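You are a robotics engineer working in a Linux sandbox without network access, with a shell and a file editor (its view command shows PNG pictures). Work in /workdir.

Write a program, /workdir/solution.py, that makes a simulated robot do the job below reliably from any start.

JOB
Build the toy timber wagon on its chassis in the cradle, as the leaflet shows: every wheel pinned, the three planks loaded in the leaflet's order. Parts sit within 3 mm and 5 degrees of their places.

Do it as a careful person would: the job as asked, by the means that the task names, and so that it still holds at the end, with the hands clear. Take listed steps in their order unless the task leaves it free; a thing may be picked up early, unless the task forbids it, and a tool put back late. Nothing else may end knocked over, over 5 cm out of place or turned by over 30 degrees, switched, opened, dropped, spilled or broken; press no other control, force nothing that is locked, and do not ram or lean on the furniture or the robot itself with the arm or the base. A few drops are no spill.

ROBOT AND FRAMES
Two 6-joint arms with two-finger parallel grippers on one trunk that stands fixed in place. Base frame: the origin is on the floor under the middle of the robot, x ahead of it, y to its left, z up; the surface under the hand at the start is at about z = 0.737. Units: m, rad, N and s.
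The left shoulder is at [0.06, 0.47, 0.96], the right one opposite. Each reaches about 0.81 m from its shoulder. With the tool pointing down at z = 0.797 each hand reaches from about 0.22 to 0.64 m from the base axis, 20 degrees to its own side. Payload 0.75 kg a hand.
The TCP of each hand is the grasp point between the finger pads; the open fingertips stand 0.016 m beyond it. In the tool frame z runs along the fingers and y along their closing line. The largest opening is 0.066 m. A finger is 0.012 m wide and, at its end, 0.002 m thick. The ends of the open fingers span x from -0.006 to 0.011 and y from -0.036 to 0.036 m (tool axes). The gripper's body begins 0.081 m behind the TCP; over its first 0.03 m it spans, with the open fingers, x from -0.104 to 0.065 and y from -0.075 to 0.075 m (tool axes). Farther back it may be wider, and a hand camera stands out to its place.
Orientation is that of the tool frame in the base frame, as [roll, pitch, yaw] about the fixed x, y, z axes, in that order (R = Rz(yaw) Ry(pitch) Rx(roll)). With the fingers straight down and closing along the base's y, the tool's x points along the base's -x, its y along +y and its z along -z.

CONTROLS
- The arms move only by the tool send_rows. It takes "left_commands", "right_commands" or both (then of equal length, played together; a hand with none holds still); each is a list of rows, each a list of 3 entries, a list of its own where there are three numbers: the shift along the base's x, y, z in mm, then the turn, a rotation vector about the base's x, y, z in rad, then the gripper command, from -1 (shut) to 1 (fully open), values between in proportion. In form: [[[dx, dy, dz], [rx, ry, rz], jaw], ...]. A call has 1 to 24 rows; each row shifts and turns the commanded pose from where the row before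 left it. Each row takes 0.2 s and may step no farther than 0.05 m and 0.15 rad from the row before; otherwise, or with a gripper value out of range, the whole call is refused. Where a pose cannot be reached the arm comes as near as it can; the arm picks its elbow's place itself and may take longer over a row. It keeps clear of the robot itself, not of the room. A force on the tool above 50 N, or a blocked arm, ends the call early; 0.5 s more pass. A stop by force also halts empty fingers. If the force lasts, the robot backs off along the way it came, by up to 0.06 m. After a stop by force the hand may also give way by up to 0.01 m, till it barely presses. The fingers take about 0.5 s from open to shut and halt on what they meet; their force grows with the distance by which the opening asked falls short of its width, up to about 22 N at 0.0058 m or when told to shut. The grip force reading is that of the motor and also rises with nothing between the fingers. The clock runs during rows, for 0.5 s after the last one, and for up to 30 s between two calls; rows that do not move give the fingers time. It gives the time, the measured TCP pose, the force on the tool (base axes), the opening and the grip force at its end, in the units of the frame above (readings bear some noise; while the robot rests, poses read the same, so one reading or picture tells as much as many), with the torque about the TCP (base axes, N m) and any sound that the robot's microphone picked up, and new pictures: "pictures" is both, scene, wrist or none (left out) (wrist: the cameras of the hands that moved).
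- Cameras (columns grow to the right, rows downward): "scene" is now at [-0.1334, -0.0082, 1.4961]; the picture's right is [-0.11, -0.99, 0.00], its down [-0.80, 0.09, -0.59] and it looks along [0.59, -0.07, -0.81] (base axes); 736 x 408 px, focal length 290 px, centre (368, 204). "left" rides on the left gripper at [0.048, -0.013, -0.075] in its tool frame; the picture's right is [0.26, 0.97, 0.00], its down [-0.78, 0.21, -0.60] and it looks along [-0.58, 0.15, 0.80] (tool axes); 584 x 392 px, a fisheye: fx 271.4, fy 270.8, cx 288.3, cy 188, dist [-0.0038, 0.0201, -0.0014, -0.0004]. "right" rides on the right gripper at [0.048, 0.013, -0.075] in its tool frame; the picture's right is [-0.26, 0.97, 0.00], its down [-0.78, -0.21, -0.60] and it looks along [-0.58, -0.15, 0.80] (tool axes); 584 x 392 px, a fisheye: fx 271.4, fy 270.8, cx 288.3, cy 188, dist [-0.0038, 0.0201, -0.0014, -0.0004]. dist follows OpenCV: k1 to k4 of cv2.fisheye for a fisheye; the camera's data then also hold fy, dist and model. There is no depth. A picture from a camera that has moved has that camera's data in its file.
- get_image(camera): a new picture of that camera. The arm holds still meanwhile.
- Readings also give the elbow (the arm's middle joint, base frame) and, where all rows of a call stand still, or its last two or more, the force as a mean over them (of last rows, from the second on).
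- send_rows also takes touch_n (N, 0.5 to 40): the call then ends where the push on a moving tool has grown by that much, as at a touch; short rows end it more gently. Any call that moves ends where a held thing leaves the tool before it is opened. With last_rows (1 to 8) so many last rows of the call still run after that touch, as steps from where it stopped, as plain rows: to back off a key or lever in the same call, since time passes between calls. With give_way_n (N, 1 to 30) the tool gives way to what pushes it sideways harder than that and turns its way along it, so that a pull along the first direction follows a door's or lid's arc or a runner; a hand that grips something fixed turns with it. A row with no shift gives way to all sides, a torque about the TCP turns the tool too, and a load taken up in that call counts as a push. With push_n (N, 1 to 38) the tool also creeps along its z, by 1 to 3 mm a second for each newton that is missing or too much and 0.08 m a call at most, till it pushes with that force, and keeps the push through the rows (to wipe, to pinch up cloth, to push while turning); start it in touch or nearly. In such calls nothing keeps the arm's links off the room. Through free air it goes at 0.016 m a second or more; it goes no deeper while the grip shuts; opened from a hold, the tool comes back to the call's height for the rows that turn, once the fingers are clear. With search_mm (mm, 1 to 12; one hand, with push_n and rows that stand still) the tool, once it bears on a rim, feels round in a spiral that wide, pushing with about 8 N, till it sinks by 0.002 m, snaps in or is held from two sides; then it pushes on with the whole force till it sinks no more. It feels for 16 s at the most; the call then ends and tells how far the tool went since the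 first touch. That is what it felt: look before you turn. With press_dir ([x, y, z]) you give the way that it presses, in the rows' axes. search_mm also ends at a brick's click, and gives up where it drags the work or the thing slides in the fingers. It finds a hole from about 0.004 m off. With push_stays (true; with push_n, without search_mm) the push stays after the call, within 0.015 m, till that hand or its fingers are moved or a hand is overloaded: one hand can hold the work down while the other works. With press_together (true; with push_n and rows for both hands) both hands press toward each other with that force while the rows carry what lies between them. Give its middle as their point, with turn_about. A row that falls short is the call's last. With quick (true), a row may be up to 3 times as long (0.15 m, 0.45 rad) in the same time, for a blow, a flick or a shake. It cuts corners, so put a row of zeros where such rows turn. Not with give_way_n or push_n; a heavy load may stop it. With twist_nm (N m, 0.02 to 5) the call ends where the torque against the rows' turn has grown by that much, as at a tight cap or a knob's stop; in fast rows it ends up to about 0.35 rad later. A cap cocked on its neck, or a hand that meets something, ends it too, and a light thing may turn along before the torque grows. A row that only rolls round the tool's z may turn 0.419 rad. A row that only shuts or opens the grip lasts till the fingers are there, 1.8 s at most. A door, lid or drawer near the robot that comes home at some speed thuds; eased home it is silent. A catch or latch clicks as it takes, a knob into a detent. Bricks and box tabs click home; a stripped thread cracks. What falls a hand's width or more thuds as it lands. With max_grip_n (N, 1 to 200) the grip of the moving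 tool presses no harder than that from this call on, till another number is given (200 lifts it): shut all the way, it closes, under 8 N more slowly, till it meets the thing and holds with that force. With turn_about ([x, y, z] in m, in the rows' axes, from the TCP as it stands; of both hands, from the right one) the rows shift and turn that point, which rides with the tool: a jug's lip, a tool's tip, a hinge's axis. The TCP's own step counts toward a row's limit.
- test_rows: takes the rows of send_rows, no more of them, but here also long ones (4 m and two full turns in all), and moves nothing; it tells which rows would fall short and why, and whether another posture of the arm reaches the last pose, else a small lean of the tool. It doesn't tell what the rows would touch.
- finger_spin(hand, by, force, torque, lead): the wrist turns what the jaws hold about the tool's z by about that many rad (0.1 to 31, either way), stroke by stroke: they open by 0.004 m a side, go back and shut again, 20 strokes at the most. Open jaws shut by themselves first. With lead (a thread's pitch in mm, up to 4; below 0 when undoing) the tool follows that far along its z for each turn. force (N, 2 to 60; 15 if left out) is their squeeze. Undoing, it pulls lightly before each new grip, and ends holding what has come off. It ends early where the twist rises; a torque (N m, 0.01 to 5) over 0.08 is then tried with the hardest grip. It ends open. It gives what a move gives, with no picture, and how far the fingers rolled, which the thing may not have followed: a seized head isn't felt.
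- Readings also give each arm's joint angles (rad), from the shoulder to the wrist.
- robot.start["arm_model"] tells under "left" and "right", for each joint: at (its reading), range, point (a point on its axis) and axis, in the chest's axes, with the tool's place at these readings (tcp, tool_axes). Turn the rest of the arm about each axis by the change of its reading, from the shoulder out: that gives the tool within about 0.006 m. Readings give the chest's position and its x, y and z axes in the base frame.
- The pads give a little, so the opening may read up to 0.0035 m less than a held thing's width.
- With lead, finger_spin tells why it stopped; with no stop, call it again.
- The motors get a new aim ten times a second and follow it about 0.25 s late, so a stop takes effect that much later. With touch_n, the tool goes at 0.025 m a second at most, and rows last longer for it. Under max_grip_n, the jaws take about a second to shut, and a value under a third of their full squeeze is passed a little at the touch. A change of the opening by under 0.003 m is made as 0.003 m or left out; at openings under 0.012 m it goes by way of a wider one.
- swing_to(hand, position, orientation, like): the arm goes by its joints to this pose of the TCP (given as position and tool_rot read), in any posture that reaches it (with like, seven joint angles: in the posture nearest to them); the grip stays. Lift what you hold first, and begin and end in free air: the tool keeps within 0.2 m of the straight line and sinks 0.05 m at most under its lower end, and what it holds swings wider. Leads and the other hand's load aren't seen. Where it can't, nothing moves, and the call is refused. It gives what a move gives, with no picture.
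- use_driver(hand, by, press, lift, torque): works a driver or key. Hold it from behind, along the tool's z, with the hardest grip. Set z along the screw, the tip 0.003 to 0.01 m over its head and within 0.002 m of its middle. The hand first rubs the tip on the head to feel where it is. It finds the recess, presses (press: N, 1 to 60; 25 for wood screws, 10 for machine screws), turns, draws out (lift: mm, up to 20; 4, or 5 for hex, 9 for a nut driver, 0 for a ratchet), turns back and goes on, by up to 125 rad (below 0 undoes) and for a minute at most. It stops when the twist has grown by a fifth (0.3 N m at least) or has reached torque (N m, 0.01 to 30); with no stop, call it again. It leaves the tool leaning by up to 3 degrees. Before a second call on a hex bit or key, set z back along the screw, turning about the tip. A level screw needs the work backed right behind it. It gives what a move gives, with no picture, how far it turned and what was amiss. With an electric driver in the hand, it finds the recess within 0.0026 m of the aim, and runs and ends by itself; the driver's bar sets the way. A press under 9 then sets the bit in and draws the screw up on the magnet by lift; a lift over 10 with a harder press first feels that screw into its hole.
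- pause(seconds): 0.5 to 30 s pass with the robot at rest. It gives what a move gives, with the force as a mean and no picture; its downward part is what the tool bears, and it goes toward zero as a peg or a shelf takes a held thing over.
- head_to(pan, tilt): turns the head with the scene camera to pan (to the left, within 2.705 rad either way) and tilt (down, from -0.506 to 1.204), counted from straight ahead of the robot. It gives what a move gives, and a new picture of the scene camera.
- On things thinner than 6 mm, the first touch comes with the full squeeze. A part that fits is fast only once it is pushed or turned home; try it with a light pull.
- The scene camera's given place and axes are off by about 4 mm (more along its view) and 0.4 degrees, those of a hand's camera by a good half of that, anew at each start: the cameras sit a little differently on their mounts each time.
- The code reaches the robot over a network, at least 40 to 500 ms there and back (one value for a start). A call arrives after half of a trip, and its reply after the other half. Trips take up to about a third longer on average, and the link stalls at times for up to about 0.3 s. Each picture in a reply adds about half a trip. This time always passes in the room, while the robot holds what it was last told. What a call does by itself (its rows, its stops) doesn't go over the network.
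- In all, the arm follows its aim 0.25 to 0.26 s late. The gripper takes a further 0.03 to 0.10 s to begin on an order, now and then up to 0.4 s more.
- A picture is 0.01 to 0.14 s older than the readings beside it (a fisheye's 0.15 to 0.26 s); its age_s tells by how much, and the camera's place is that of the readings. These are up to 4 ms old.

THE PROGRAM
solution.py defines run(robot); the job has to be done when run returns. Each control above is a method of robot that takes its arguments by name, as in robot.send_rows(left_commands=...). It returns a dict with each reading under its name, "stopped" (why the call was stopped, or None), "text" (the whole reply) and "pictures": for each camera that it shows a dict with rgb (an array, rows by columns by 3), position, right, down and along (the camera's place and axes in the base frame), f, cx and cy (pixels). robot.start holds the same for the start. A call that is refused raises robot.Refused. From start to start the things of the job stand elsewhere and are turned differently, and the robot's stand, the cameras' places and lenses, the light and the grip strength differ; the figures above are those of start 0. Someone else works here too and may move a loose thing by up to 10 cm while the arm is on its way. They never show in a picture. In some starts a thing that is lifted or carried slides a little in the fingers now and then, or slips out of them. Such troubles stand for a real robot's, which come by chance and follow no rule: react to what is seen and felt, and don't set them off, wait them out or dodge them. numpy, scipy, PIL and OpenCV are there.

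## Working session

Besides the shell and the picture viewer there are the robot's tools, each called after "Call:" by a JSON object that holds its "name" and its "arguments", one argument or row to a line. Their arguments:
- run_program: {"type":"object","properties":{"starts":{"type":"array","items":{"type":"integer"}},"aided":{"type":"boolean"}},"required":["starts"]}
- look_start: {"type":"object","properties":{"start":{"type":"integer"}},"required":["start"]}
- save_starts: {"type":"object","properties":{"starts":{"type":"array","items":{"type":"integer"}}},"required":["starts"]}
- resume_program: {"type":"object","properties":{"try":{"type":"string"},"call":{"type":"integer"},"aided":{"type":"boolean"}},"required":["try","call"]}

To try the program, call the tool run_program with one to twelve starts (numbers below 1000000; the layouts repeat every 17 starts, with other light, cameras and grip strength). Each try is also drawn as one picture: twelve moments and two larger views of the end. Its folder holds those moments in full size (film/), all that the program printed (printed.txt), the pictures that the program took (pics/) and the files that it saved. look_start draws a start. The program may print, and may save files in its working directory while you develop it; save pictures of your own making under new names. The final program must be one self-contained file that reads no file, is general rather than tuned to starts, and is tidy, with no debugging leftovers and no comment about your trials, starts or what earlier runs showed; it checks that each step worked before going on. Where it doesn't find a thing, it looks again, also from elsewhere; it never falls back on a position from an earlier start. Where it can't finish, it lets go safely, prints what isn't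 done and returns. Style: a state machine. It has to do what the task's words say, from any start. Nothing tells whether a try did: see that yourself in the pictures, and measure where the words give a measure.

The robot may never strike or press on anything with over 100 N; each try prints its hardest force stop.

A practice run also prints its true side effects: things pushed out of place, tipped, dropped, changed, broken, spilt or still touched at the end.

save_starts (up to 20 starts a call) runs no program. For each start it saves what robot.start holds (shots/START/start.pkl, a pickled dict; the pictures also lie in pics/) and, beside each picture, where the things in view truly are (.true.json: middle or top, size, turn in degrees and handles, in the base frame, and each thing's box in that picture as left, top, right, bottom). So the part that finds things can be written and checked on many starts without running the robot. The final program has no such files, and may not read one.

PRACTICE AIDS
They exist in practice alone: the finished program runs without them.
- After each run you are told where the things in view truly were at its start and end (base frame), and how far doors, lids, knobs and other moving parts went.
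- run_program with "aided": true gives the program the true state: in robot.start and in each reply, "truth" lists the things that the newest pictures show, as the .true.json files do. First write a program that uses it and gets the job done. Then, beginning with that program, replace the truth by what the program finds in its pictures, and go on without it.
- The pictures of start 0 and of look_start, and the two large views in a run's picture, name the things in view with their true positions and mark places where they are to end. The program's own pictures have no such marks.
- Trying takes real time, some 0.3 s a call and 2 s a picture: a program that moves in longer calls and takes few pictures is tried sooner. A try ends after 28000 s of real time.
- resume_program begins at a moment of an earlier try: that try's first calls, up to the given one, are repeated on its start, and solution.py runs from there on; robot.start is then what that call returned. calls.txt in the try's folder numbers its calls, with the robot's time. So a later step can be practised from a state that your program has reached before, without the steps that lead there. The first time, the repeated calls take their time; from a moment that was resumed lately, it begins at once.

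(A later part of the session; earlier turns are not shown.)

```bash
cd /workdir && ls && wc -l src/*.py
```

```text
data
dev.py
exp
lay.py
mont.py
old
pics
runs
shots
solution.py
src
start0
sv.py
t11.py
t12.py
tr.py
v
   16 src/00_head.py
  178 src/10_geom.py
   81 src/20_model.py
  129 src/25_kit.py
  217 src/30_vision.py
   79 src/40_kin.py
   68 src/45_site.py
  186 src/50_arm.py
  124 src/60_survey.py
  110 src/65_find.py
 1188 total
```

```bash
cd /workdir && cat src/00_head.py src/10_geom.py src/20_model.py src/25_kit.py
```

```text
"""Builds the toy timber wagon on its chassis.

Lengths are in mm. The work frame is that of the jig board: its origin lies on the board between the
stands of the large wheels, x points to the leaflet, y to the left and z up.
"""
import copy
import itertools

import cv2
import numpy as np
from scipy.optimize import least_squares
from scipy.spatial.transform import Rotation

RNG = np.random.default_rng(0)
DEG = np.pi / 180
X, Y, Z = np.eye(3)


# ---------------------------------------------------------------- geometry

def pose(p=(0, 0, 0), R=None):
    T = np.eye(4)
    T[:3, 3] = p
    if R is not None:
        T[:3, :3] = R
    return T


def rot(v):
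    return cv2.Rodrigues(np.asarray(v, float))[0]


def rotvec(R):
    return Rotation.from_matrix(R[:3, :3]).as_rotvec()


def turn(axis, degrees):
    return pose(R=rot(axis * degrees * DEG))


def inv(T):
    return pose(-T[:3, 3] @ T[:3, :3], T[:3, :3].T)


def apply(T, P):
    if T.ndim > 2:
        return P @ np.swapaxes(T[:, :3, :3], 1, 2) + T[:, None, :3, 3]
    return np.asarray(P) @ T[:3, :3].T + T[:3, 3]


def unit(v):
    return v / (np.linalg.norm(v, axis=-1, keepdims=True) + 1e-12)


def norm(v):
    return np.linalg.norm(v, axis=-1)


def angle(a, b):
    return np.arccos(np.clip(unit(a) @ unit(b), -1, 1)) / DEG


def from_twist(d):
    return pose(d[:3], rot(d[3:]))


def to_twist(T):
    return np.r_[T[:3, 3], rotvec(T)]


def swing(a, b):
    """The least rotation that takes direction a to direction b."""
    axis = np.cross(a, b)
    if norm(axis) < 1e-9:
        axis = np.cross(a, (0.6, 0.8, 0.1))
    return rot(unit(axis) * angle(a, b) * DEG)


def about(point, R):
    return pose(point - R @ point, R)


def blend(A, B, share):
    R = rot(rotvec(B[:3, :3] @ A[:3, :3].T) * share) @ A[:3, :3]
    return pose(A[:3, 3] + (B[:3, 3] - A[:3, 3]) * share, R)


def ramp(x, easy, hard):
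    """A cost that is 0 on the easy side of one value, grows to 1 at the hard one and is endless beyond."""
    share = np.maximum((x - easy) / (hard - easy), 0)
    return np.where(share > 1, np.inf, share ** 2)


def along(a, b, step):
    """Evenly spread points on a segment, with its direction at each."""
    n = int(np.clip(norm(b - a) / step + 0.5, 1, 60))
    return a + np.outer((np.arange(n) + 0.5) / n, b - a), np.tile(unit(b - a), (n, 1))


class Block:
    """A convex solid with six faces. Its corners are numbered by the bits of their x, y and z side."""
    FACES = np.array([(0, 1, 3, 2), (4, 6, 7, 5), (0, 4, 5, 1), (2, 3, 7, 6), (0, 2, 6, 4), (1, 5, 7, 3)])
    EDGES = [(i, i | bit) for i in range(8) for bit in (1, 2, 4) if not i & bit]

    def __init__(self, paint, corners):
        self.paint, self.corners = paint, np.asarray(corners, float)
        self.centre = self.corners.mean(0)
        self.radius = norm(self.corners - self.centre).max()
        quads = self.corners[self.FACES]
        normals = unit(np.cross(quads[:, 2] - quads[:, 0], quads[:, 3] - quads[:, 1]))
        self.normals = normals * np.sign((normals * (quads.mean(1) - self.centre)).sum(1))[:, None]
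        self.offsets = (self.normals * quads.mean(1)).sum(1)

    def hit(self, eye, rays):
        slope = rays @ self.normals.T
        t = (self.offsets - self.normals @ eye) / np.where(slope == 0, 1e-12, slope)
        enter = np.where(slope < 0, t, -np.inf)
        near, far = enter.max(1), np.where(slope >= 0, t, np.inf).min(1)
        return np.where((near < far) & (near > 0), near, np.inf), self.normals[enter.argmax(1)]

    def outline(self, eye, step):
        return [along(self.corners[i], self.corners[j], step) for i, j in self.EDGES]

    def skin(self, steps):
        """Points all over the faces."""
        sides = [norm(self.corners[bit] - self.corners[0]) for bit in (4, 2, 1)]
        u = np.array(list(itertools.product(*[np.linspace(0, 1, int(a / b) + 2) for a, b in zip(sides, steps)])))
        u = u[((u == 0) | (u == 1)).any(1)]
        bits = np.array(list(itertools.product((0, 1), repeat=3)))
        return np.where(bits, u[:, None], 1 - u[:, None]).prod(-1) @ self.corners


class Cone:
    """A cone frustum from point a with radius ra to point b with radius rb."""

    def __init__(self, paint, a, b, ra, rb):
        self.paint, self.a, self.b, self.ra, self.rb = paint, np.asarray(a, float), np.asarray(b, float), ra, rb
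        self.length, self.axis = norm(self.b - self.a), unit(self.b - self.a)
        self.taper = (rb - ra) / self.length
        self.centre, self.radius = (self.a + self.b) / 2, np.hypot(self.length / 2, max(ra, rb))

    def hit(self, eye, rays):
        h, dh = (eye - self.a) @ self.axis, rays @ self.axis + 1e-12
        side, dside = eye - self.a - h * self.axis, rays - np.outer(dh, self.axis)
        r, dr = self.ra + self.taper * h, self.taper * dh
        qa, qb = (dside ** 2).sum(1) - dr ** 2 + 1e-12, dside @ side - r * dr
        root = qb ** 2 - qa * (side @ side - r ** 2)
        t = (-qb - np.sqrt(np.maximum(root, 0))) / qa
        normal = unit(unit(side + t[:, None] * dside) - self.taper * self.axis)
        t = np.where((root > 0) & (t > 0) & (abs(h + t * dh - self.length / 2) <= self.length / 2), t, np.inf)
        if not 0 < h < self.length:
            level, rim, way = (0, self.ra, -1) if h <= 0 else (self.length, self.rb, 1)
            cap = (level - h) / dh
            on = (cap > 0) & (norm(side + cap[:, None] * dside) < rim)
            t[on], normal[on] = cap[on], way * self.axis
        return t, normal

    def outline(self, eye, step):
        h = (eye - self.a) @ self.axis
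        side = eye - self.a - h * self.axis + 1e-6 * np.cross(self.axis, (0.6, 0.8, 0.1))
        u = unit(side)
        v = np.cross(self.axis, u)
        lines = []
        for middle, r in ((self.a, self.ra), (self.b, self.rb))[int(self.length < 0.3):]:
            n = int(np.clip(2 * np.pi * r / step, 8, 90))
            c, s = np.cos(np.arange(n) * 2 * np.pi / n)[:, None], np.sin(np.arange(n) * 2 * np.pi / n)[:, None]
            lines.append((middle + r * (c * u + s * v), c * v - s * u))
        c = (self.ra + self.taper * h) / norm(side)
        if abs(c) < 1 and self.length > 0.5 * step:
            for s in (np.sqrt(1 - c * c), -np.sqrt(1 - c * c)):
                lines.append(along(self.a + self.ra * (c * u + s * v), self.b + self.rb * (c * u + s * v), step))
        return lines


def box(paint, xs, ys, zs, scale=1.0):
    return [Block(paint, np.array(list(itertools.product(xs, ys, zs))) * scale)]


def lathe(paint, origin, axis, profile, scale=1.0):
    """Turned solids from a profile of (place along the axis, radius) pairs."""
    return [Cone(paint, (origin + axis * h0) * scale, (origin + axis * h1) * scale, r0 * scale, r1 * scale)
            for (h0, r0), (h1, r1) in zip(profile, profile[1:]) if h1 > h0]


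def hole(origin, axis, radius, scale):
    return lathe("hole", origin, axis, [(-0.1, radius), (0.05, radius)], scale)


class Body:
    def __init__(self, name, solids, place=None):
        self.name, self.solids, self.pose = name, solids, place

    def moved(self, place):
        return Body(self.name, self.solids, place)


# ---------------------------------------------------------------- models of the kit and the hand
# The kit's sizes are those of its drawing; one scale, measured at the start, applies to all of them.

LENS_CIRCLE = 290
COLOURS = {"room": (120, 110, 100), "robot": (40, 38, 38), "finger": (42, 40, 38), "board": (125, 145, 130),
           "fixture": (145, 162, 155), "bench": (205, 170, 110), "paper": (225, 220, 215), "blue": (80, 115, 200),
           "wood": (235, 190, 145), "hole": (45, 35, 30), "yellow": (240, 190, 40), "red": (205, 45, 50),
           "pin": (110, 72, 62), "stake": (235, 228, 210), "dark": (125, 88, 70), "pale": (240, 215, 160),
           "reddish": (210, 120, 75)}
PAINT = {name: number for number, name in enumerate(COLOURS)}
TINTS = np.log(np.array(list(COLOURS.values())) + 14.0) @ np.array([(0.3, 1, 0), (0.5, -1, -1), (0.2, 0, 1)])
TINT_WEIGHT = np.array([0.45, 1, 1])

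AXLES = ((-38, 32), (98, 40))
AXLE_END, SHOULDER, PIN_HOLE, DECK, STAKE_HOLE = 89, 42, 78, 66, 28.5
RACK_X, PIN_RACK, STAKE_RACK, RACK_TOP = (-115, -70, -25, 20), -275, -340, 24
BOARD_X, BOARD_Y, BENCH = (-185, 155), (-430, 430), -12
ORIGIN = np.zeros(3)
FINGERTIP = np.array([3.8, 0, 16])
WIDEST = 66


def chassis_solids(s):
    solids = box("blue", (-72, 132), (-22, 22), (52, DECK), s) + box("blue", (-102, -72), (-8, 8), (54, 64), s)
    solids += hole((-93, 0, 64), Z, 3, s)
    for x, z in AXLES:
        solids += box("blue", (x - 11, x + 11), (-SHOULDER, SHOULDER), (z - 11, 52), s)
        for side in (1, -1):
            solids += lathe("wood", (x, 0, z), side * Y, [(SHOULDER, 7), (AXLE_END - 4, 7), (AXLE_END, 4.8)], s)
            solids += hole((x, side * PIN_HOLE, z + 7), Z, 2.5, s)
            solids += lathe("wood", (x, side * 12, DECK), Z, [(0, 4), (8, 4), (12, 2.8)], s)
    return solids


def jig_solids(s):
    solids = box("board", BOARD_X, BOARD_Y, (BENCH, 0), s) + box("fixture", (-18, 78), (-22, 22), (0, 52), s)
    for side in (1, -1):
        solids += box("fixture", (-10, 70), (side * 22.5, side * 34), (0, 62), s)
        for x, half in ((-100, 33), (0, 36.6)):
            solids += box("fixture", (x - half, x + half), (side * 190, side * 220), (0, 12), s)
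    for y in (PIN_RACK, STAKE_RACK):
        solids += box("fixture", (-133, 38), (y - 13, y + 13), (0, RACK_TOP), s)
    for x in RACK_X:
        solids += hole((x, PIN_RACK, RACK_TOP), Z, 2.7, s) + hole((x, STAKE_RACK, RACK_TOP), Z, 5.3, s)
    return solids


def room_solids():
    """The bench and the slope on which the leaflet stands, around the board's first place."""
    slope = [(x + 0.55 * (z - BENCH), y, z) for x in (195, 260) for y in (-300, 300) for z in (BENCH, 270)]
    return box("bench", (-208, 550), (-590, 590), (-60, BENCH)) + [Block("paper", slope)]


def stand_solids():
    """The robot's own plate and the feet of its arms, in the base frame."""
    solids = box("robot", (-300, 170), (-620, 620), (780, 833))
    return solids + sum((lathe("robot", (60, side * 470, 833), Z, [(0, 85), (160, 70)]) for side in (1, -1)), [])


def finger_solids(gap, paint="robot", grow=0.0):
    sections = ((-45, (-22.4, 21.2), (5.7, 27.4)), (FINGERTIP[2] + grow, (-1.2, 8.8), (0, 1.5)))
    return [Block(paint, [(xs[i] + grow * (2 * i - 1), side * (gap / 2 + ys[j] + grow * (2 * j - 1)), z)
                          for i in (0, 1) for j in (0, 1) for z, xs, ys in sections]) for side in (1, -1)]


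def palm_solids(gap):
    """The roots of the fingers and the rail that they run on."""
    solids = box("robot", (-27, 27), (-75, 75), (-103, -78))
    for side in (1, -1):
        solids += box("robot", (-25, 29), (side * (gap / 2 + 4.5), side * (gap / 2 + 30)), (-78, -44))
    return solids


def housing_solids(side):
    """The two cameras on a hand, and its motors up to the wrist."""
    return (box("robot", (42, 65), (side * 3, side * 27), (-95, -69))
            + box("robot", (27, 50), (side * 3, side * 18), (-103, -85))
            + box("robot", (-104, -55), (-22, 22), (-133, -95)) + box("robot", (-55, -20), (-15, 15), (-125, -100))
            + box("robot", (-25, 32), (-20, 20), (-215, -103)))


# ---------------------------------------------------------------- the parts and their seats
# A part's origin is the middle of its thickest piece, and it goes into its seat along its own -z.

class Grip:
    """A way to hold a part. The cost says how ill it suits fitting the part; an endless one is for carrying."""

    def __init__(self, tip, approach, closing, width, cost):
        R = np.array([np.cross(closing, approach), closing, approach]).T
        self.pose, self.width, self.cost = pose(np.array(tip, float) - R @ FINGERTIP, R), width, cost


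def slanted(degrees):
    return np.array([np.sin(degrees * DEG), 0, -np.cos(degrees * DEG)])


def rod_grip(height, radius, degrees, way, cost):
    """Fingers across a rod at an angle to it, their far corner level with its far side."""
    c = np.cos(degrees * DEG)
    tip = (max(radius - 0.3 - 5 * abs(c), 0), 0, height - 6 * c)
    return Grip(tip, slanted(degrees), way * Y, 2 * radius, cost)


def all_round(step):
    return [turn(Z, a) for a in range(0, 360, step)]


def either_end(turns):
    return turns + [turn(X, 180) @ T for T in turns]


def resting(height, axis=X, degrees=0):
    return pose((0, 0, height)) @ turn(axis, degrees)


class Kind:
    """A sort of part: its shape, the turns that leave it the same, its grips and the ways it can lie."""

    def __init__(self, name, solids, half, turns, grips, rests):
        self.name, self.solids, self.half, self.grips, self.rests = name, solids, np.array(half), grips, rests
        self.turns, self.paint, self.round = np.array(turns), solids[0].paint, len(turns) > 4


def wheel_kind(name, paint, r, s):
    profile = [(-14, 12), (-7, 12), (-7, r - 1.5), (-5.5, r), (5.5, r), (7, r - 1.5), (7, 12), (14, 12)]
    grips = [Grip(((r - 14) * s, 0, 0), -X, Z, 14 * s, 0)]
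    grips += [Grip((0, 0, 8 * s + 5 * np.sin(a * DEG)), slanted(a), way * Y, 24 * s, 2.5)
              for a in (20, 40, 55) for way in (1, -1)]
    return Kind(name, lathe(paint, ORIGIN, Z, profile, s), np.array([r, r, 14]) * s, either_end(all_round(8)),
                grips, [resting(r * s, X, 90), resting(14 * s), resting(17 * s, X, 19)])


def pin_kind(s):
    profile = [(-28.2, 1.1), (-25.5, 2.45), (-8.3, 2.45), (-8.3, 5.45), (7.3, 5.45), (8.3, 4.45)]
    grips = [rod_grip(1.5, 5.45 * s, a, -1, ((a - 55) / 25) ** 2) for a in (15, 30, 45, 50, 55, 60)]
    grips += [rod_grip(1.5, 5.45 * s, a, 1, 0.3 + (a / 60) ** 2) for a in (0, 15, 30, 45, 55, 62, 70)]
    grips += [rod_grip(0, 5.45 * s, a, way, np.inf) for a in (75, 90, 105, 120, 135, 150, 180) for way in (1, -1)]
    grips += [Grip((4.5 * s, 0, -10 * s), X, way * Z, 36.5 * s, np.inf) for way in (1, -1)]
    return Kind("linchpin", lathe("pin", ORIGIN, Z, profile, s), np.array([5.45, 5.45, 28.2]) * s, all_round(10),
                grips, [resting(5.45 * s, Y, 90), resting(8.3 * s, Y, 180)])


def stake_kind(s):
    profile = [(-32, 3.5), (-30.5, 5), (30.5, 5), (32, 3.5)]
    grips = [rod_grip((20 - a / 5) * s, 5 * s, a, 1, ((a - 20) / 60) ** 2) for a in (0, 15, 30, 45, 55, 65, 75)]
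    grips += [rod_grip(8 * s, 5 * s, a, -1, 0.2) for a in (45, 55, 65, 75)]
    grips += [rod_grip(0, 5 * s, 90, 1, np.inf)]
    return Kind("stake", lathe("stake", ORIGIN, Z, profile, s), np.array([5, 5, 32]) * s,
                either_end(all_round(12)), grips, [resting(5 * s, Y, 90), resting(32 * s)])


def bolster_kind(s):
    solids = box("wood", (-40, 40), (-11, 11), (-10, 10), s)
    for side in (1, -1):
        solids += hole((side * STAKE_HOLE, 0, 10), Z, 5.1, s) + hole((side * 12, 0, -10), -Z, 4.2, s)
    grips = [Grip((x + a / 10, 0, a / 20 - 5), slanted(a), way * Y, 22 * s, (a / 80) ** 2 + (x / 40) ** 2)
             for a in (0, 15, 30, 40, 50, 60, 68) for x in (0, -12, -24) for way in (1, -1)]
    for roll, width in ((0, 22), (90, 20), (180, 22), (270, 20)):
        R = turn(X, roll)[:3, :3]
        grips += [Grip(R @ (-16, 0, -3), R @ slanted(a), R @ Y * way, width * s, np.inf)
                  for a in (15, 30, 45, 60) for way in (1, -1)]
    rests = [resting(10 * s), resting(40 * s, Y, 90), resting(11 * s, X, 90), resting(10 * s, X, 180)]
    return Kind("bolster", solids, np.array([40, 11, 10]) * s, all_round(180), grips, rests)


def plank_kind(paint, s):
    grips = [Grip((x + a / 10, 0, a / 14 - 4.5), slanted(a), way * Y, 44 * s, (a / 70) ** 2 + (x / 40) ** 2)
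             for a in (0, 15, 30, 40, 50, 60) for x in (0, -15, -30) for way in (1, -1)]
    return Kind(paint + " plank", box(paint, (-95, 95), (-22, 22), (-6, 6), s), np.array([95, 22, 6]) * s,
                either_end(all_round(180)), grips, [resting(6 * s)])


class Part(Body):
    """One part of the kit. Its pose is None while it is lost or in a hand."""

    def __init__(self, kind, place=None):
        super().__init__(kind.name, kind.solids, place)
        self.kind, self.seat = kind, None


class Seat:
    """Where a part belongs on the chassis, and how far it slides from the first touch to there."""

    def __init__(self, name, kind, place, depth):
        self.name, self.kind, self.place, self.depth, self.part = name, kind, place, depth, None


def kit(s):
    """The seats in the leaflet's order, and the parts, with their places in the jig where they have one."""
    def at(x, y, z, axis=X, degrees=0):
        return pose(np.array([x, y, z]) * s) @ turn(axis, degrees)

    pin, bolster, stake = pin_kind(s), bolster_kind(s), stake_kind(s)
    wheels = wheel_kind("small wheel", "yellow", 30, s), wheel_kind("large wheel", "red", 37.8, s)
    planks = [plank_kind(paint, s) for paint in ("dark", "pale", "reddish")]
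    ends, sides = list(zip(("front", "rear"), AXLES)), (("right", -1), ("left", 1))
    seats = [Seat(f"{end} {side} wheel", kind, at(x, k * (SHOULDER + 14.5), z, X, -90 * k), 46.5 * s)
             for (end, (x, z)), kind in zip(ends, wheels) for side, k in sides]
    seats += [Seat(f"{end} {side} linchpin", pin, at(x, k * PIN_HOLE, z + 15.3), 20 * s)
              for side, k in sides for end, (x, z) in ends[::-1]]
    seats += [Seat(f"{end} bolster", bolster, at(x, 0, DECK + 10, Z, 90), 12 * s) for end, (x, _) in ends[::-1]]
    seats += [Seat(f"{end} {side} stake", stake, at(x, k * STAKE_HOLE, DECK + 37), 15 * s)
              for end, (x, _) in ends[::-1] for side, k in sides[::-1]]
    seats += [Seat(kind.name, kind, at(30, 0, DECK + 26 + 12 * i), (49 - 12 * i) * s) for i, kind in enumerate(planks)]
    parts = [Part(kind, at(x, k * 205, kind.half[0] / s, X, 90)) for kind, x in zip(wheels, (-100, 0)) for k in (1, -1)]
    parts += [Part(stake, at(x, STAKE_RACK, 41)) for x in RACK_X]
    parts += map(Part, planks, (at(-50, 290, 14), at(-50, 368.5, 14), at(107, 270, 14, Z, 90)))
    return seats, parts + [Part(pin) for _ in range(4)] + [Part(bolster) for _ in range(2)]
```

```bash
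cd /workdir && cat src/30_vision.py src/40_kin.py src/45_site.py
```

```text
# ---------------------------------------------------------------- fitting models to pictures

class View:
    """A picture, its lens and the pose of its camera in the work frame."""

    def __init__(self, picture):
        self.rgb = np.asarray(picture["rgb"], np.float32)
        self.focal = np.array([picture["f"], picture.get("fy", picture["f"])])
        self.middle = np.array([picture["cx"], picture["cy"]]) - 0.5
        self.dist = picture["dist"] if picture.get("model") == "fisheye" else None
        axes = np.array([picture["right"], picture["down"], picture["along"]]).T
        self.told = pose(np.array(picture["position"]) * 1000, Rotation.from_matrix(axes).as_matrix())
        self.pose = self.told
        self.riders = []
        r, g, b = np.moveaxis(np.log(self.rgb + 14), 2, 0)
        self.tint = np.dstack([0.3 * r + 0.5 * g + 0.2 * b, r - g, b - g])
        self.blurs = {}

    @property
    def hand(self):
        """The bodies that ride with the camera, in the work frame."""
        return [body.moved(self.pose @ body.pose) for body in self.riders]

    def soft(self, sigma):
        if sigma not in self.blurs:
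            self.blurs[sigma] = cv2.GaussianBlur(self.tint, (0, 0), sigma)
        return self.blurs[sigma]

    def bend(self, t):
        k, s = self.dist, t * t
        return 1 + s * (k[0] + s * (k[1] + s * (k[2] + s * k[3])))

    def pixels(self, points):
        P = (points - self.pose[:3, 3]) @ self.pose[:3, :3]
        if self.dist is None:
            return self.middle + self.focal * P[..., :2] / np.maximum(P[..., 2:], 1e-3)
        r = norm(P[..., :2]) + 1e-9
        t = np.minimum(np.arctan2(r, P[..., 2]), 1.7)
        return self.middle + self.focal * P[..., :2] * (t * self.bend(t) / r)[..., None]

    def rays(self, pixels):
        xy = (pixels - self.middle) / self.focal
        r = norm(xy)[..., None] + 1e-9
        t = np.arctan(r) if self.dist is None else r / self.bend(r / self.bend(r / self.bend(r)))
        return np.concatenate([xy / r * np.sin(t), np.cos(t)], -1) @ self.pose[:3, :3].T

    def on_level(self, pixels, z):
        rays = self.rays(pixels)
        return self.pose[:3, 3] + rays * ((z - self.pose[2, 3]) / np.minimum(rays[..., 2], -1e-3))[..., None]

    def shows(self, pixels, margin=4):
        size = np.array(self.rgb.shape[1::-1])
        inside = ((pixels > margin) & (pixels < size - 1 - margin)).all(-1)
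        return inside if self.dist is None else inside & (norm(pixels - self.middle) < LENS_CIRCLE - margin)


def sample(image, pixels):
    grid = np.asarray(pixels, np.float32)
    if grid.ndim == 2:
        return sample(image, grid[None])[0]
    return cv2.remap(image, grid, None, cv2.INTER_LINEAR, borderMode=cv2.BORDER_REPLICATE)


def cast(eye, rays, bodies):
    """What each ray meets first: its distance, paint, surface normal and the number of the body."""
    depth, normal = np.full(len(rays), np.inf), np.zeros((len(rays), 3))
    paint, owner = np.full(len(rays), PAINT["room"]), np.full(len(rays), -1)
    for number, body in enumerate(bodies):
        start, local = apply(inv(body.pose), eye), rays @ body.pose[:3, :3]
        for solid in body.solids:
            to = solid.centre - start
            graze = to @ to - solid.radius ** 2
            near = np.flatnonzero(local @ to > (np.sqrt(graze) if graze > 0 else -np.inf))
            if len(near):
                t, n = solid.hit(start, local[near])
                first = t < depth[near]
                i = near[first]
                depth[i], normal[i] = t[first], n[first] @ body.pose[:3, :3].T
                paint[i], owner[i] = PAINT[solid.paint], number
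    return depth, paint, normal, owner


class Edges:
    """Points on the edges of some bodies that a view should show, with the step in colour at each."""

    def __init__(self, view, bodies, others, spacing=4.0):
        eye, self.view = view.pose[:3, 3], view
        points, tangents, source = [], [], []
        for number, body in enumerate(bodies):
            start = apply(inv(body.pose), eye)
            for piece, solid in enumerate(body.solids):
                step = spacing * max(norm(solid.centre - start), solid.radius) / view.focal[0]
                P, D = map(np.concatenate, zip(*solid.outline(start, step)))
                points.append(apply(body.pose, P))
                tangents.append(D @ body.pose[:3, :3].T)
                source.append(np.tile((number, piece), (len(P), 1)))
        P, D, source = map(np.concatenate, (points, tangents, source))
        keep = view.shows(view.pixels(P))
        P, D, source = P[keep], D[keep], source[keep]
        uv, far = view.pixels(P), norm(P - eye)
        across = unit(view.pixels(P + 0.05 * D) - uv)[:, ::-1] * (1, -1)
        rays = view.rays((uv + np.array([-0.6, 0.6, -2.5, 2.5])[:, None, None] * across).reshape(-1, 2))
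        found = cast(eye, np.vstack([rays, unit(P - eye)]), list(bodies) + list(others) + view.hand)
        depth, paint, normal, owner = (a.reshape(5, len(P), *a.shape[1:]) for a in found)
        crease = paint[0] == paint[1]
        step = TINTS[paint[1]] - TINTS[paint[0]]
        step[:, 0] += 0.5 * (np.maximum(normal[1, :, 2], 0) - np.maximum(normal[0, :, 2], 0))
        mine = ((owner[:2] >= 0) & (owner[:2] < len(bodies))).any(0)
        keep = mine & (depth[4] > far - 1.5) & (paint[:4] != PAINT["robot"]).all(0)
        keep &= ~crease | ((abs(step[:, 0]) > 0.2) & ((normal[0] * normal[1]).sum(1) < 0.5))
        keep &= (paint[:2] != PAINT["room"]).all(0) & ((paint[0] == paint[2]) | (paint[1] == paint[3]))
        step *= TINT_WEIGHT
        trust = np.clip(norm(step) / 0.35, 0.3, 1) * np.where(crease, 0.7, 1)
        self.points, self.across, self.source, self.trust = P[keep], across[keep], source[keep], trust[keep]
        self.probe = (unit(step) * TINT_WEIGHT / np.clip(norm(step), 0.2, 0.7)[:, None])[keep]

    def slopes(self, frame):
        """How the points move in the picture under a small twist of the frame that carries them."""
        uv = self.view.pixels(self.points)
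        axes, arm = frame[:3, :3].T, self.points - frame[:3, 3]
        moves = [(a, 1e-2) for a in axes] + [(np.cross(a, arm), 1e-4) for a in axes]
        return uv, np.stack([(self.view.pixels(self.points + m * e) - uv) / e for m, e in moves], -1)

    def agreement(self, uv, width, pick=slice(None)):
        """How well the expected steps show at these sets of pixels, from 0 to 1."""
        image, reach = self.view.soft(max(0.5 * width, 0.7)), width * self.across[pick]
        step = ((sample(image, uv + reach) - sample(image, uv - reach)) * self.probe[pick]).sum(-1)
        return np.clip(step, -0.3, 0.8) @ self.trust[pick] / (0.8 * self.trust[pick].sum())

    def match(self, uv, reach):
        """The distance across each edge to the step in the picture that fits it, and a weight for it."""
        t = np.arange(-reach - 2, reach + 2.01, 0.5)
        line = uv[:, None] + t[:, None] * self.across[:, None]
        beside = self.across[:, None, ::-1] * (1, -1)
        rgb, tint = (sum(sample(im, line + k * beside) for k in (-1, 0, 1)) / 3
                     for im in (self.view.rgb, self.view.tint))
        slope = norm(rgb[:, 4:] + rgb[:, 3:-1] - rgb[:, 1:-3] - rgb[:, :-4])
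        fit = ((tint[:, 6:] - tint[:, :-6]) * self.probe[:, None]).sum(-1)
        before, here, after, t = slope[:, :-2], slope[:, 1:-1], slope[:, 2:], t[3:-3]
        merit = np.clip(fit, 0, 0.8) * (here >= before) * (here > after) * (here > 9)
        i, j = np.arange(len(uv)), (merit * np.exp(-0.7 * (t / reach) ** 2)).argmax(1)
        bow = np.minimum(before[i, j] - 2 * here[i, j] + after[i, j], -1e-6)
        offset = t[j] + np.clip(0.25 * (before[i, j] - after[i, j]) / bow, -0.25, 0.25)
        return offset, self.trust * np.clip((merit[i, j] - 0.08) / 0.2, 0, 1)


class Fit:
    """Moves a group of bodies rigidly until their edges lie on those in the views.

    The spread says how far the group may be off (mm and degrees) along and about the axes of the frame.
    The result is the motion, the share of the edges that were found, and the covariance of the twist.
    """

    def __init__(self, views, bodies, others, frame, spread, spacing=4.0):
        self.views, self.bodies, self.others, self.frame, self.spacing = views, bodies, others, frame, spacing
        self.spread = np.asarray(spread, float) * (1, 1, 1, DEG, DEG, DEG)
        self.twist, self.found, self.count, self.cov = np.zeros(6), 0.0, 0, np.diag(self.spread ** 2)
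        self.score, self.rms = 0.0, np.inf

    @property
    def motion(self):
        return self.frame @ from_twist(self.twist) @ inv(self.frame)

    def edges(self, spacing):
        motion = self.motion
        sets = [Edges(v, [b.moved(motion @ b.pose) for b in self.bodies], self.others, spacing) for v in self.views]
        pivot = pose(apply(self.frame, self.twist[:3]), self.frame[:3, :3])
        return [(e, *e.slopes(pivot)) for e in sets if len(e.points) > 5]

    def advance(self, d):
        self.twist = np.r_[self.twist[:3] + d[:3], rotvec(rot(d[3:]) @ rot(self.twist[3:]))]

    def search(self, tries=500):
        """Finds the rough place by drawing twists, ever closer around the best ones."""
        sets, mean, cov = self.edges(1.5 * self.spacing), np.zeros(6), np.diag(self.spread ** 2)
        if not sets:
            return self
        picks = [RNG.permutation(len(uv))[:260] for _, uv, _ in sets]
        for _ in range(10):
            blur = np.sqrt(np.median(np.einsum("nij,jk,nik->n", sets[0][2], cov, sets[0][2])))
            width = min((1.5, 2.5, 4.0, 7.0), key=lambda w: abs(np.log(w / (0.45 * blur + 0.1))))
            d = RNG.multivariate_normal(mean, cov, tries)
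            d[0] = mean
            score = np.mean([e.agreement(uv[i] + np.moveaxis(J[i] @ d.T, 2, 0), width, i)
                             for (e, uv, J), i in zip(sets, picks)], 0)
            best = d[np.argsort(0.004 * (((d + self.twist) / self.spread) ** 2).sum(1) - score)[:tries // 25]]
            mean = best[:len(best) // 2].mean(0)
            cov = 0.85 * (best - mean).T @ (best - mean) / len(best) + 0.15 * cov
            if blur < 2:
                break
        self.advance(mean)
        return self

    def refine(self, reaches=(5, 2.5)):
        """Least squares on the distances between the model's edges and the picture's."""
        for reach in reaches:
            sets, d = self.edges(self.spacing), np.zeros(6)
            if not sets:
                self.found = self.count = 0
                return self
            A = np.vstack([np.einsum("ni,nij->nj", e.across, J) for e, _, J in sets])
            for band in (reach, 0.6 * reach):
                offset, weight = map(np.concatenate, zip(*[e.match(uv + J @ d, reach) for e, uv, J in sets]))
                offset += A @ d
                for _ in range(5):
                    w = weight / (1 + ((offset - A @ d) / (0.6 * band)) ** 2) ** 2
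                    H = (A.T * w) @ A + np.diag(self.spread ** -2)
                    d = np.linalg.solve(H, (A.T * w) @ offset - self.twist / self.spread ** 2)
            good = (abs(offset - A @ d) < 1.2) * weight
            self.count, self.found = good.sum(), good.sum() / sum(e.trust.sum() for e, _, _ in sets)
            self.rms = np.sqrt(good @ (offset - A @ d) ** 2 / (good.sum() + 1e-9))
            self.score = np.mean([e.agreement(uv + J @ d, 1.5) for e, uv, J in sets])
            self.cov = np.linalg.inv(H)
            self.advance(d)
        return self


# ---------------------------------------------------------------- the arms' kinematics

JOINTS = [0, 1, 3, 4, 5, 6]


def spin(axis, a):
    """Rotations about the y (1) or z (2) axis by an array of angles."""
    i, j = (axis + 1) % 3, (axis + 2) % 3
    R = np.zeros(np.shape(a) + (3, 3))
    R[..., axis, axis] = 1
    R[..., i, i] = R[..., j, j] = np.cos(a)
    R[..., j, i], R[..., i, j] = np.sin(a), -np.sin(a)
    return R


class Chain:
    """Waist, shoulder, elbow and a ball wrist. With all angles zero the arm points straight up."""
    AXES = (2, 1, 1, 2, 1, 2)

    def __init__(self, model, chest):
        T, points, axes = pose(np.array(chest) * 1000), [], []
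        for j in JOINTS:
            point, axis = np.array(model["point"][j]) * 1000, unit(np.array(model["axis"][j]))
            points.append(apply(T, point))
            axes.append(T[:3, :3] @ axis)
            T = T @ about(point, rot(-axis * model["at"][j]))
        self.signs = np.array([np.sign(axis[i]) for axis, i in zip(axes, self.AXES)])
        self.low, self.high = np.sort(np.array(model["range"])[JOINTS] * self.signs[:, None]).T
        self.shoulder, self.upper = points[1], (points[2] - points[1]) * (1, 0, 1)
        self.fore = norm(points[4] - points[2])
        self.hand = norm(apply(T, np.array(model["tcp"]) * 1000) - points[4])

    def links(self, q):
        """The rotation after each joint, and the places of the elbow, the wrist and the TCP."""
        R = list(itertools.accumulate((spin(axis, q[..., j]) for j, axis in enumerate(self.AXES)), np.matmul))
        elbow = self.shoulder + R[1] @ self.upper
        wrist = elbow + R[2][..., 2] * self.fore
        return R, elbow, wrist, wrist + R[5][..., 2] * self.hand

    def forward(self, q):
        R, _, _, tcp = self.links(q)
        T = np.zeros(q.shape[:-1] + (4, 4))
        T[..., :3, :3], T[..., :3, 3], T[..., 3, 3] = R[5], tcp, 1
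        return T

    def jacobian(self, q):
        R, elbow, wrist, tcp = self.links(q)
        axes = np.array([r[:, i] for r, i in zip(R, self.AXES)])
        pivots = np.array([self.shoulder, self.shoulder, elbow, wrist, wrist, wrist])
        return np.vstack([np.cross(axes, tcp - pivots).T, axes.T])

    def inverse(self, T):
        """Joint angles for tool poses, elbow up and wrist bent forward, and the reach left to spare."""
        to = T[..., :3, 3] - T[..., :3, 2] * self.hand - self.shoulder
        upper, far = norm(self.upper), norm(to)
        crank = np.arctan2(self.upper[0], self.upper[2])
        bend = np.arccos(np.clip((far ** 2 - upper ** 2 - self.fore ** 2) / (2 * upper * self.fore), -1, 1))
        lean = np.arccos(to[..., 2] / far) - np.arctan2(self.fore * np.sin(bend), upper + self.fore * np.cos(bend))
        waist = np.arctan2(to[..., 1], to[..., 0])
        W = np.swapaxes(spin(2, waist) @ spin(1, lean + bend), -1, -2) @ T[..., :3, :3]
        q = np.stack([waist, lean - crank, bend + crank, np.arctan2(W[..., 1, 2], W[..., 0, 2]),
                      np.arccos(np.clip(W[..., 2, 2], -1, 1)), np.arctan2(W[..., 2, 1], -W[..., 2, 0])], -1)
        return q, upper + self.fore - far

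    def spare(self, q):
        bend = np.maximum(q[..., 2] - np.arctan2(self.upper[0], self.upper[2]), 0)
        return (norm(self.upper) + self.fore) * (1 - np.cos(bend / 2))

    def read(self, reply, side):
        """The joint angles of a reply, sharpened by the TCP's position, which is given more finely."""
        q = np.array(reply[side + "_joint angles"])[JOINTS] * self.signs
        T = self.forward(q)
        R = Rotation.from_euler("xyz", reply[side + "_tool_rot"]).as_matrix()
        miss = np.r_[np.array(reply[side + "_position"]) * 1000 - T[:3, 3], rotvec(R @ T[:3, :3].T)]
        weight = np.array([1e-2, 1e-2, 1e-2, 1, 1, 1])
        J = self.jacobian(q) * weight[:, None]
        return q + np.linalg.solve(J.T @ J + np.eye(6), J.T @ (miss * weight))


# ---------------------------------------------------------------- what is known of the workplace

class Setback(Exception):
    """A step did not work out."""


class Site:
    """The jig's place in the base frame, and everything on and around it in the work frame."""

    def __init__(self, frame, scale):
        self.frame = self.first_frame = frame
        self.resize(scale)

    def resize(self, scale):
        self.scale = scale
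        self.jig, self.chassis = Body("jig", jig_solids(scale), pose()), Body("chassis", chassis_solids(scale), pose())
        self.seats, self.parts = kit(scale)

    def room(self):
        base = inv(self.frame)
        return [Body("room", room_solids(), base @ self.first_frame), Body("stand", stand_solids(), base)]

    def known(self, *but):
        return [b for b in [self.jig, self.chassis] + self.parts if b.pose is not None and b not in but]

    def scene(self, *but):
        return self.known(*but) + self.room()

    def home(self, seat):
        return self.chassis.pose @ seat.place

    def floor(self, point, *but):
        """The height of whatever lies under a point."""
        return 200 - min(cast(np.r_[point[:2], 200], -Z[None], self.scene(*but))[0][0], 200 - BENCH)


class Relief:
    """A height map around a point, which tells how near other points come to the bodies in it."""

    def __init__(self, bodies, middle, half, cell, radii=(0, 2, 4, 7, 11, 17)):
        self.corner, self.cell, self.size = np.asarray(middle)[:2] - half, cell, int(2 * half / cell)
        self.radii, height = radii, np.full((self.size, self.size), -100, np.float32)
        for body in bodies:
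            back = inv(body.pose)
            for solid in body.solids:
                centre = apply(body.pose, solid.centre)
                (i0, j0), (i1, j1) = self.cells(centre - solid.radius), self.cells(centre + solid.radius) + 1
                grid = np.moveaxis(np.mgrid[i0:i1, j0:j1, 0:1], 0, -1).reshape(-1, 3) * cell + (*self.corner, 0)
                eye = centre + 1e5 * Z
                rays = unit(grid - eye)
                top = eye[2] + rays[:, 2] * solid.hit(apply(back, eye), rays @ body.pose[:3, :3])[0]
                height[i0:i1, j0:j1] = np.maximum(height[i0:i1, j0:j1], top.reshape(i1 - i0, -1))
        discs = [cv2.getStructuringElement(cv2.MORPH_ELLIPSE, (2 * round(r / cell) + 1,) * 2) for r in radii]
        self.layers = np.dstack([cv2.dilate(height, disc) for disc in discs])

    def cells(self, points):
        return np.clip(np.rint((points[..., :2] - self.corner) / self.cell).astype(int), 0, self.size - 1)

    def above(self, points):
        """How high the points lie over everything within each of the radii."""
        cells = self.cells(points)
        return points[..., 2:].astype(np.float32) - self.layers[cells[..., 0], cells[..., 1]]

    def clearance(self, points):
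        inner = np.float32([0] + [(a + b) / 2 for a, b in zip(self.radii, self.radii[1:])])
        return np.hypot(np.maximum(self.above(points), 0), inner).min(-1)
```

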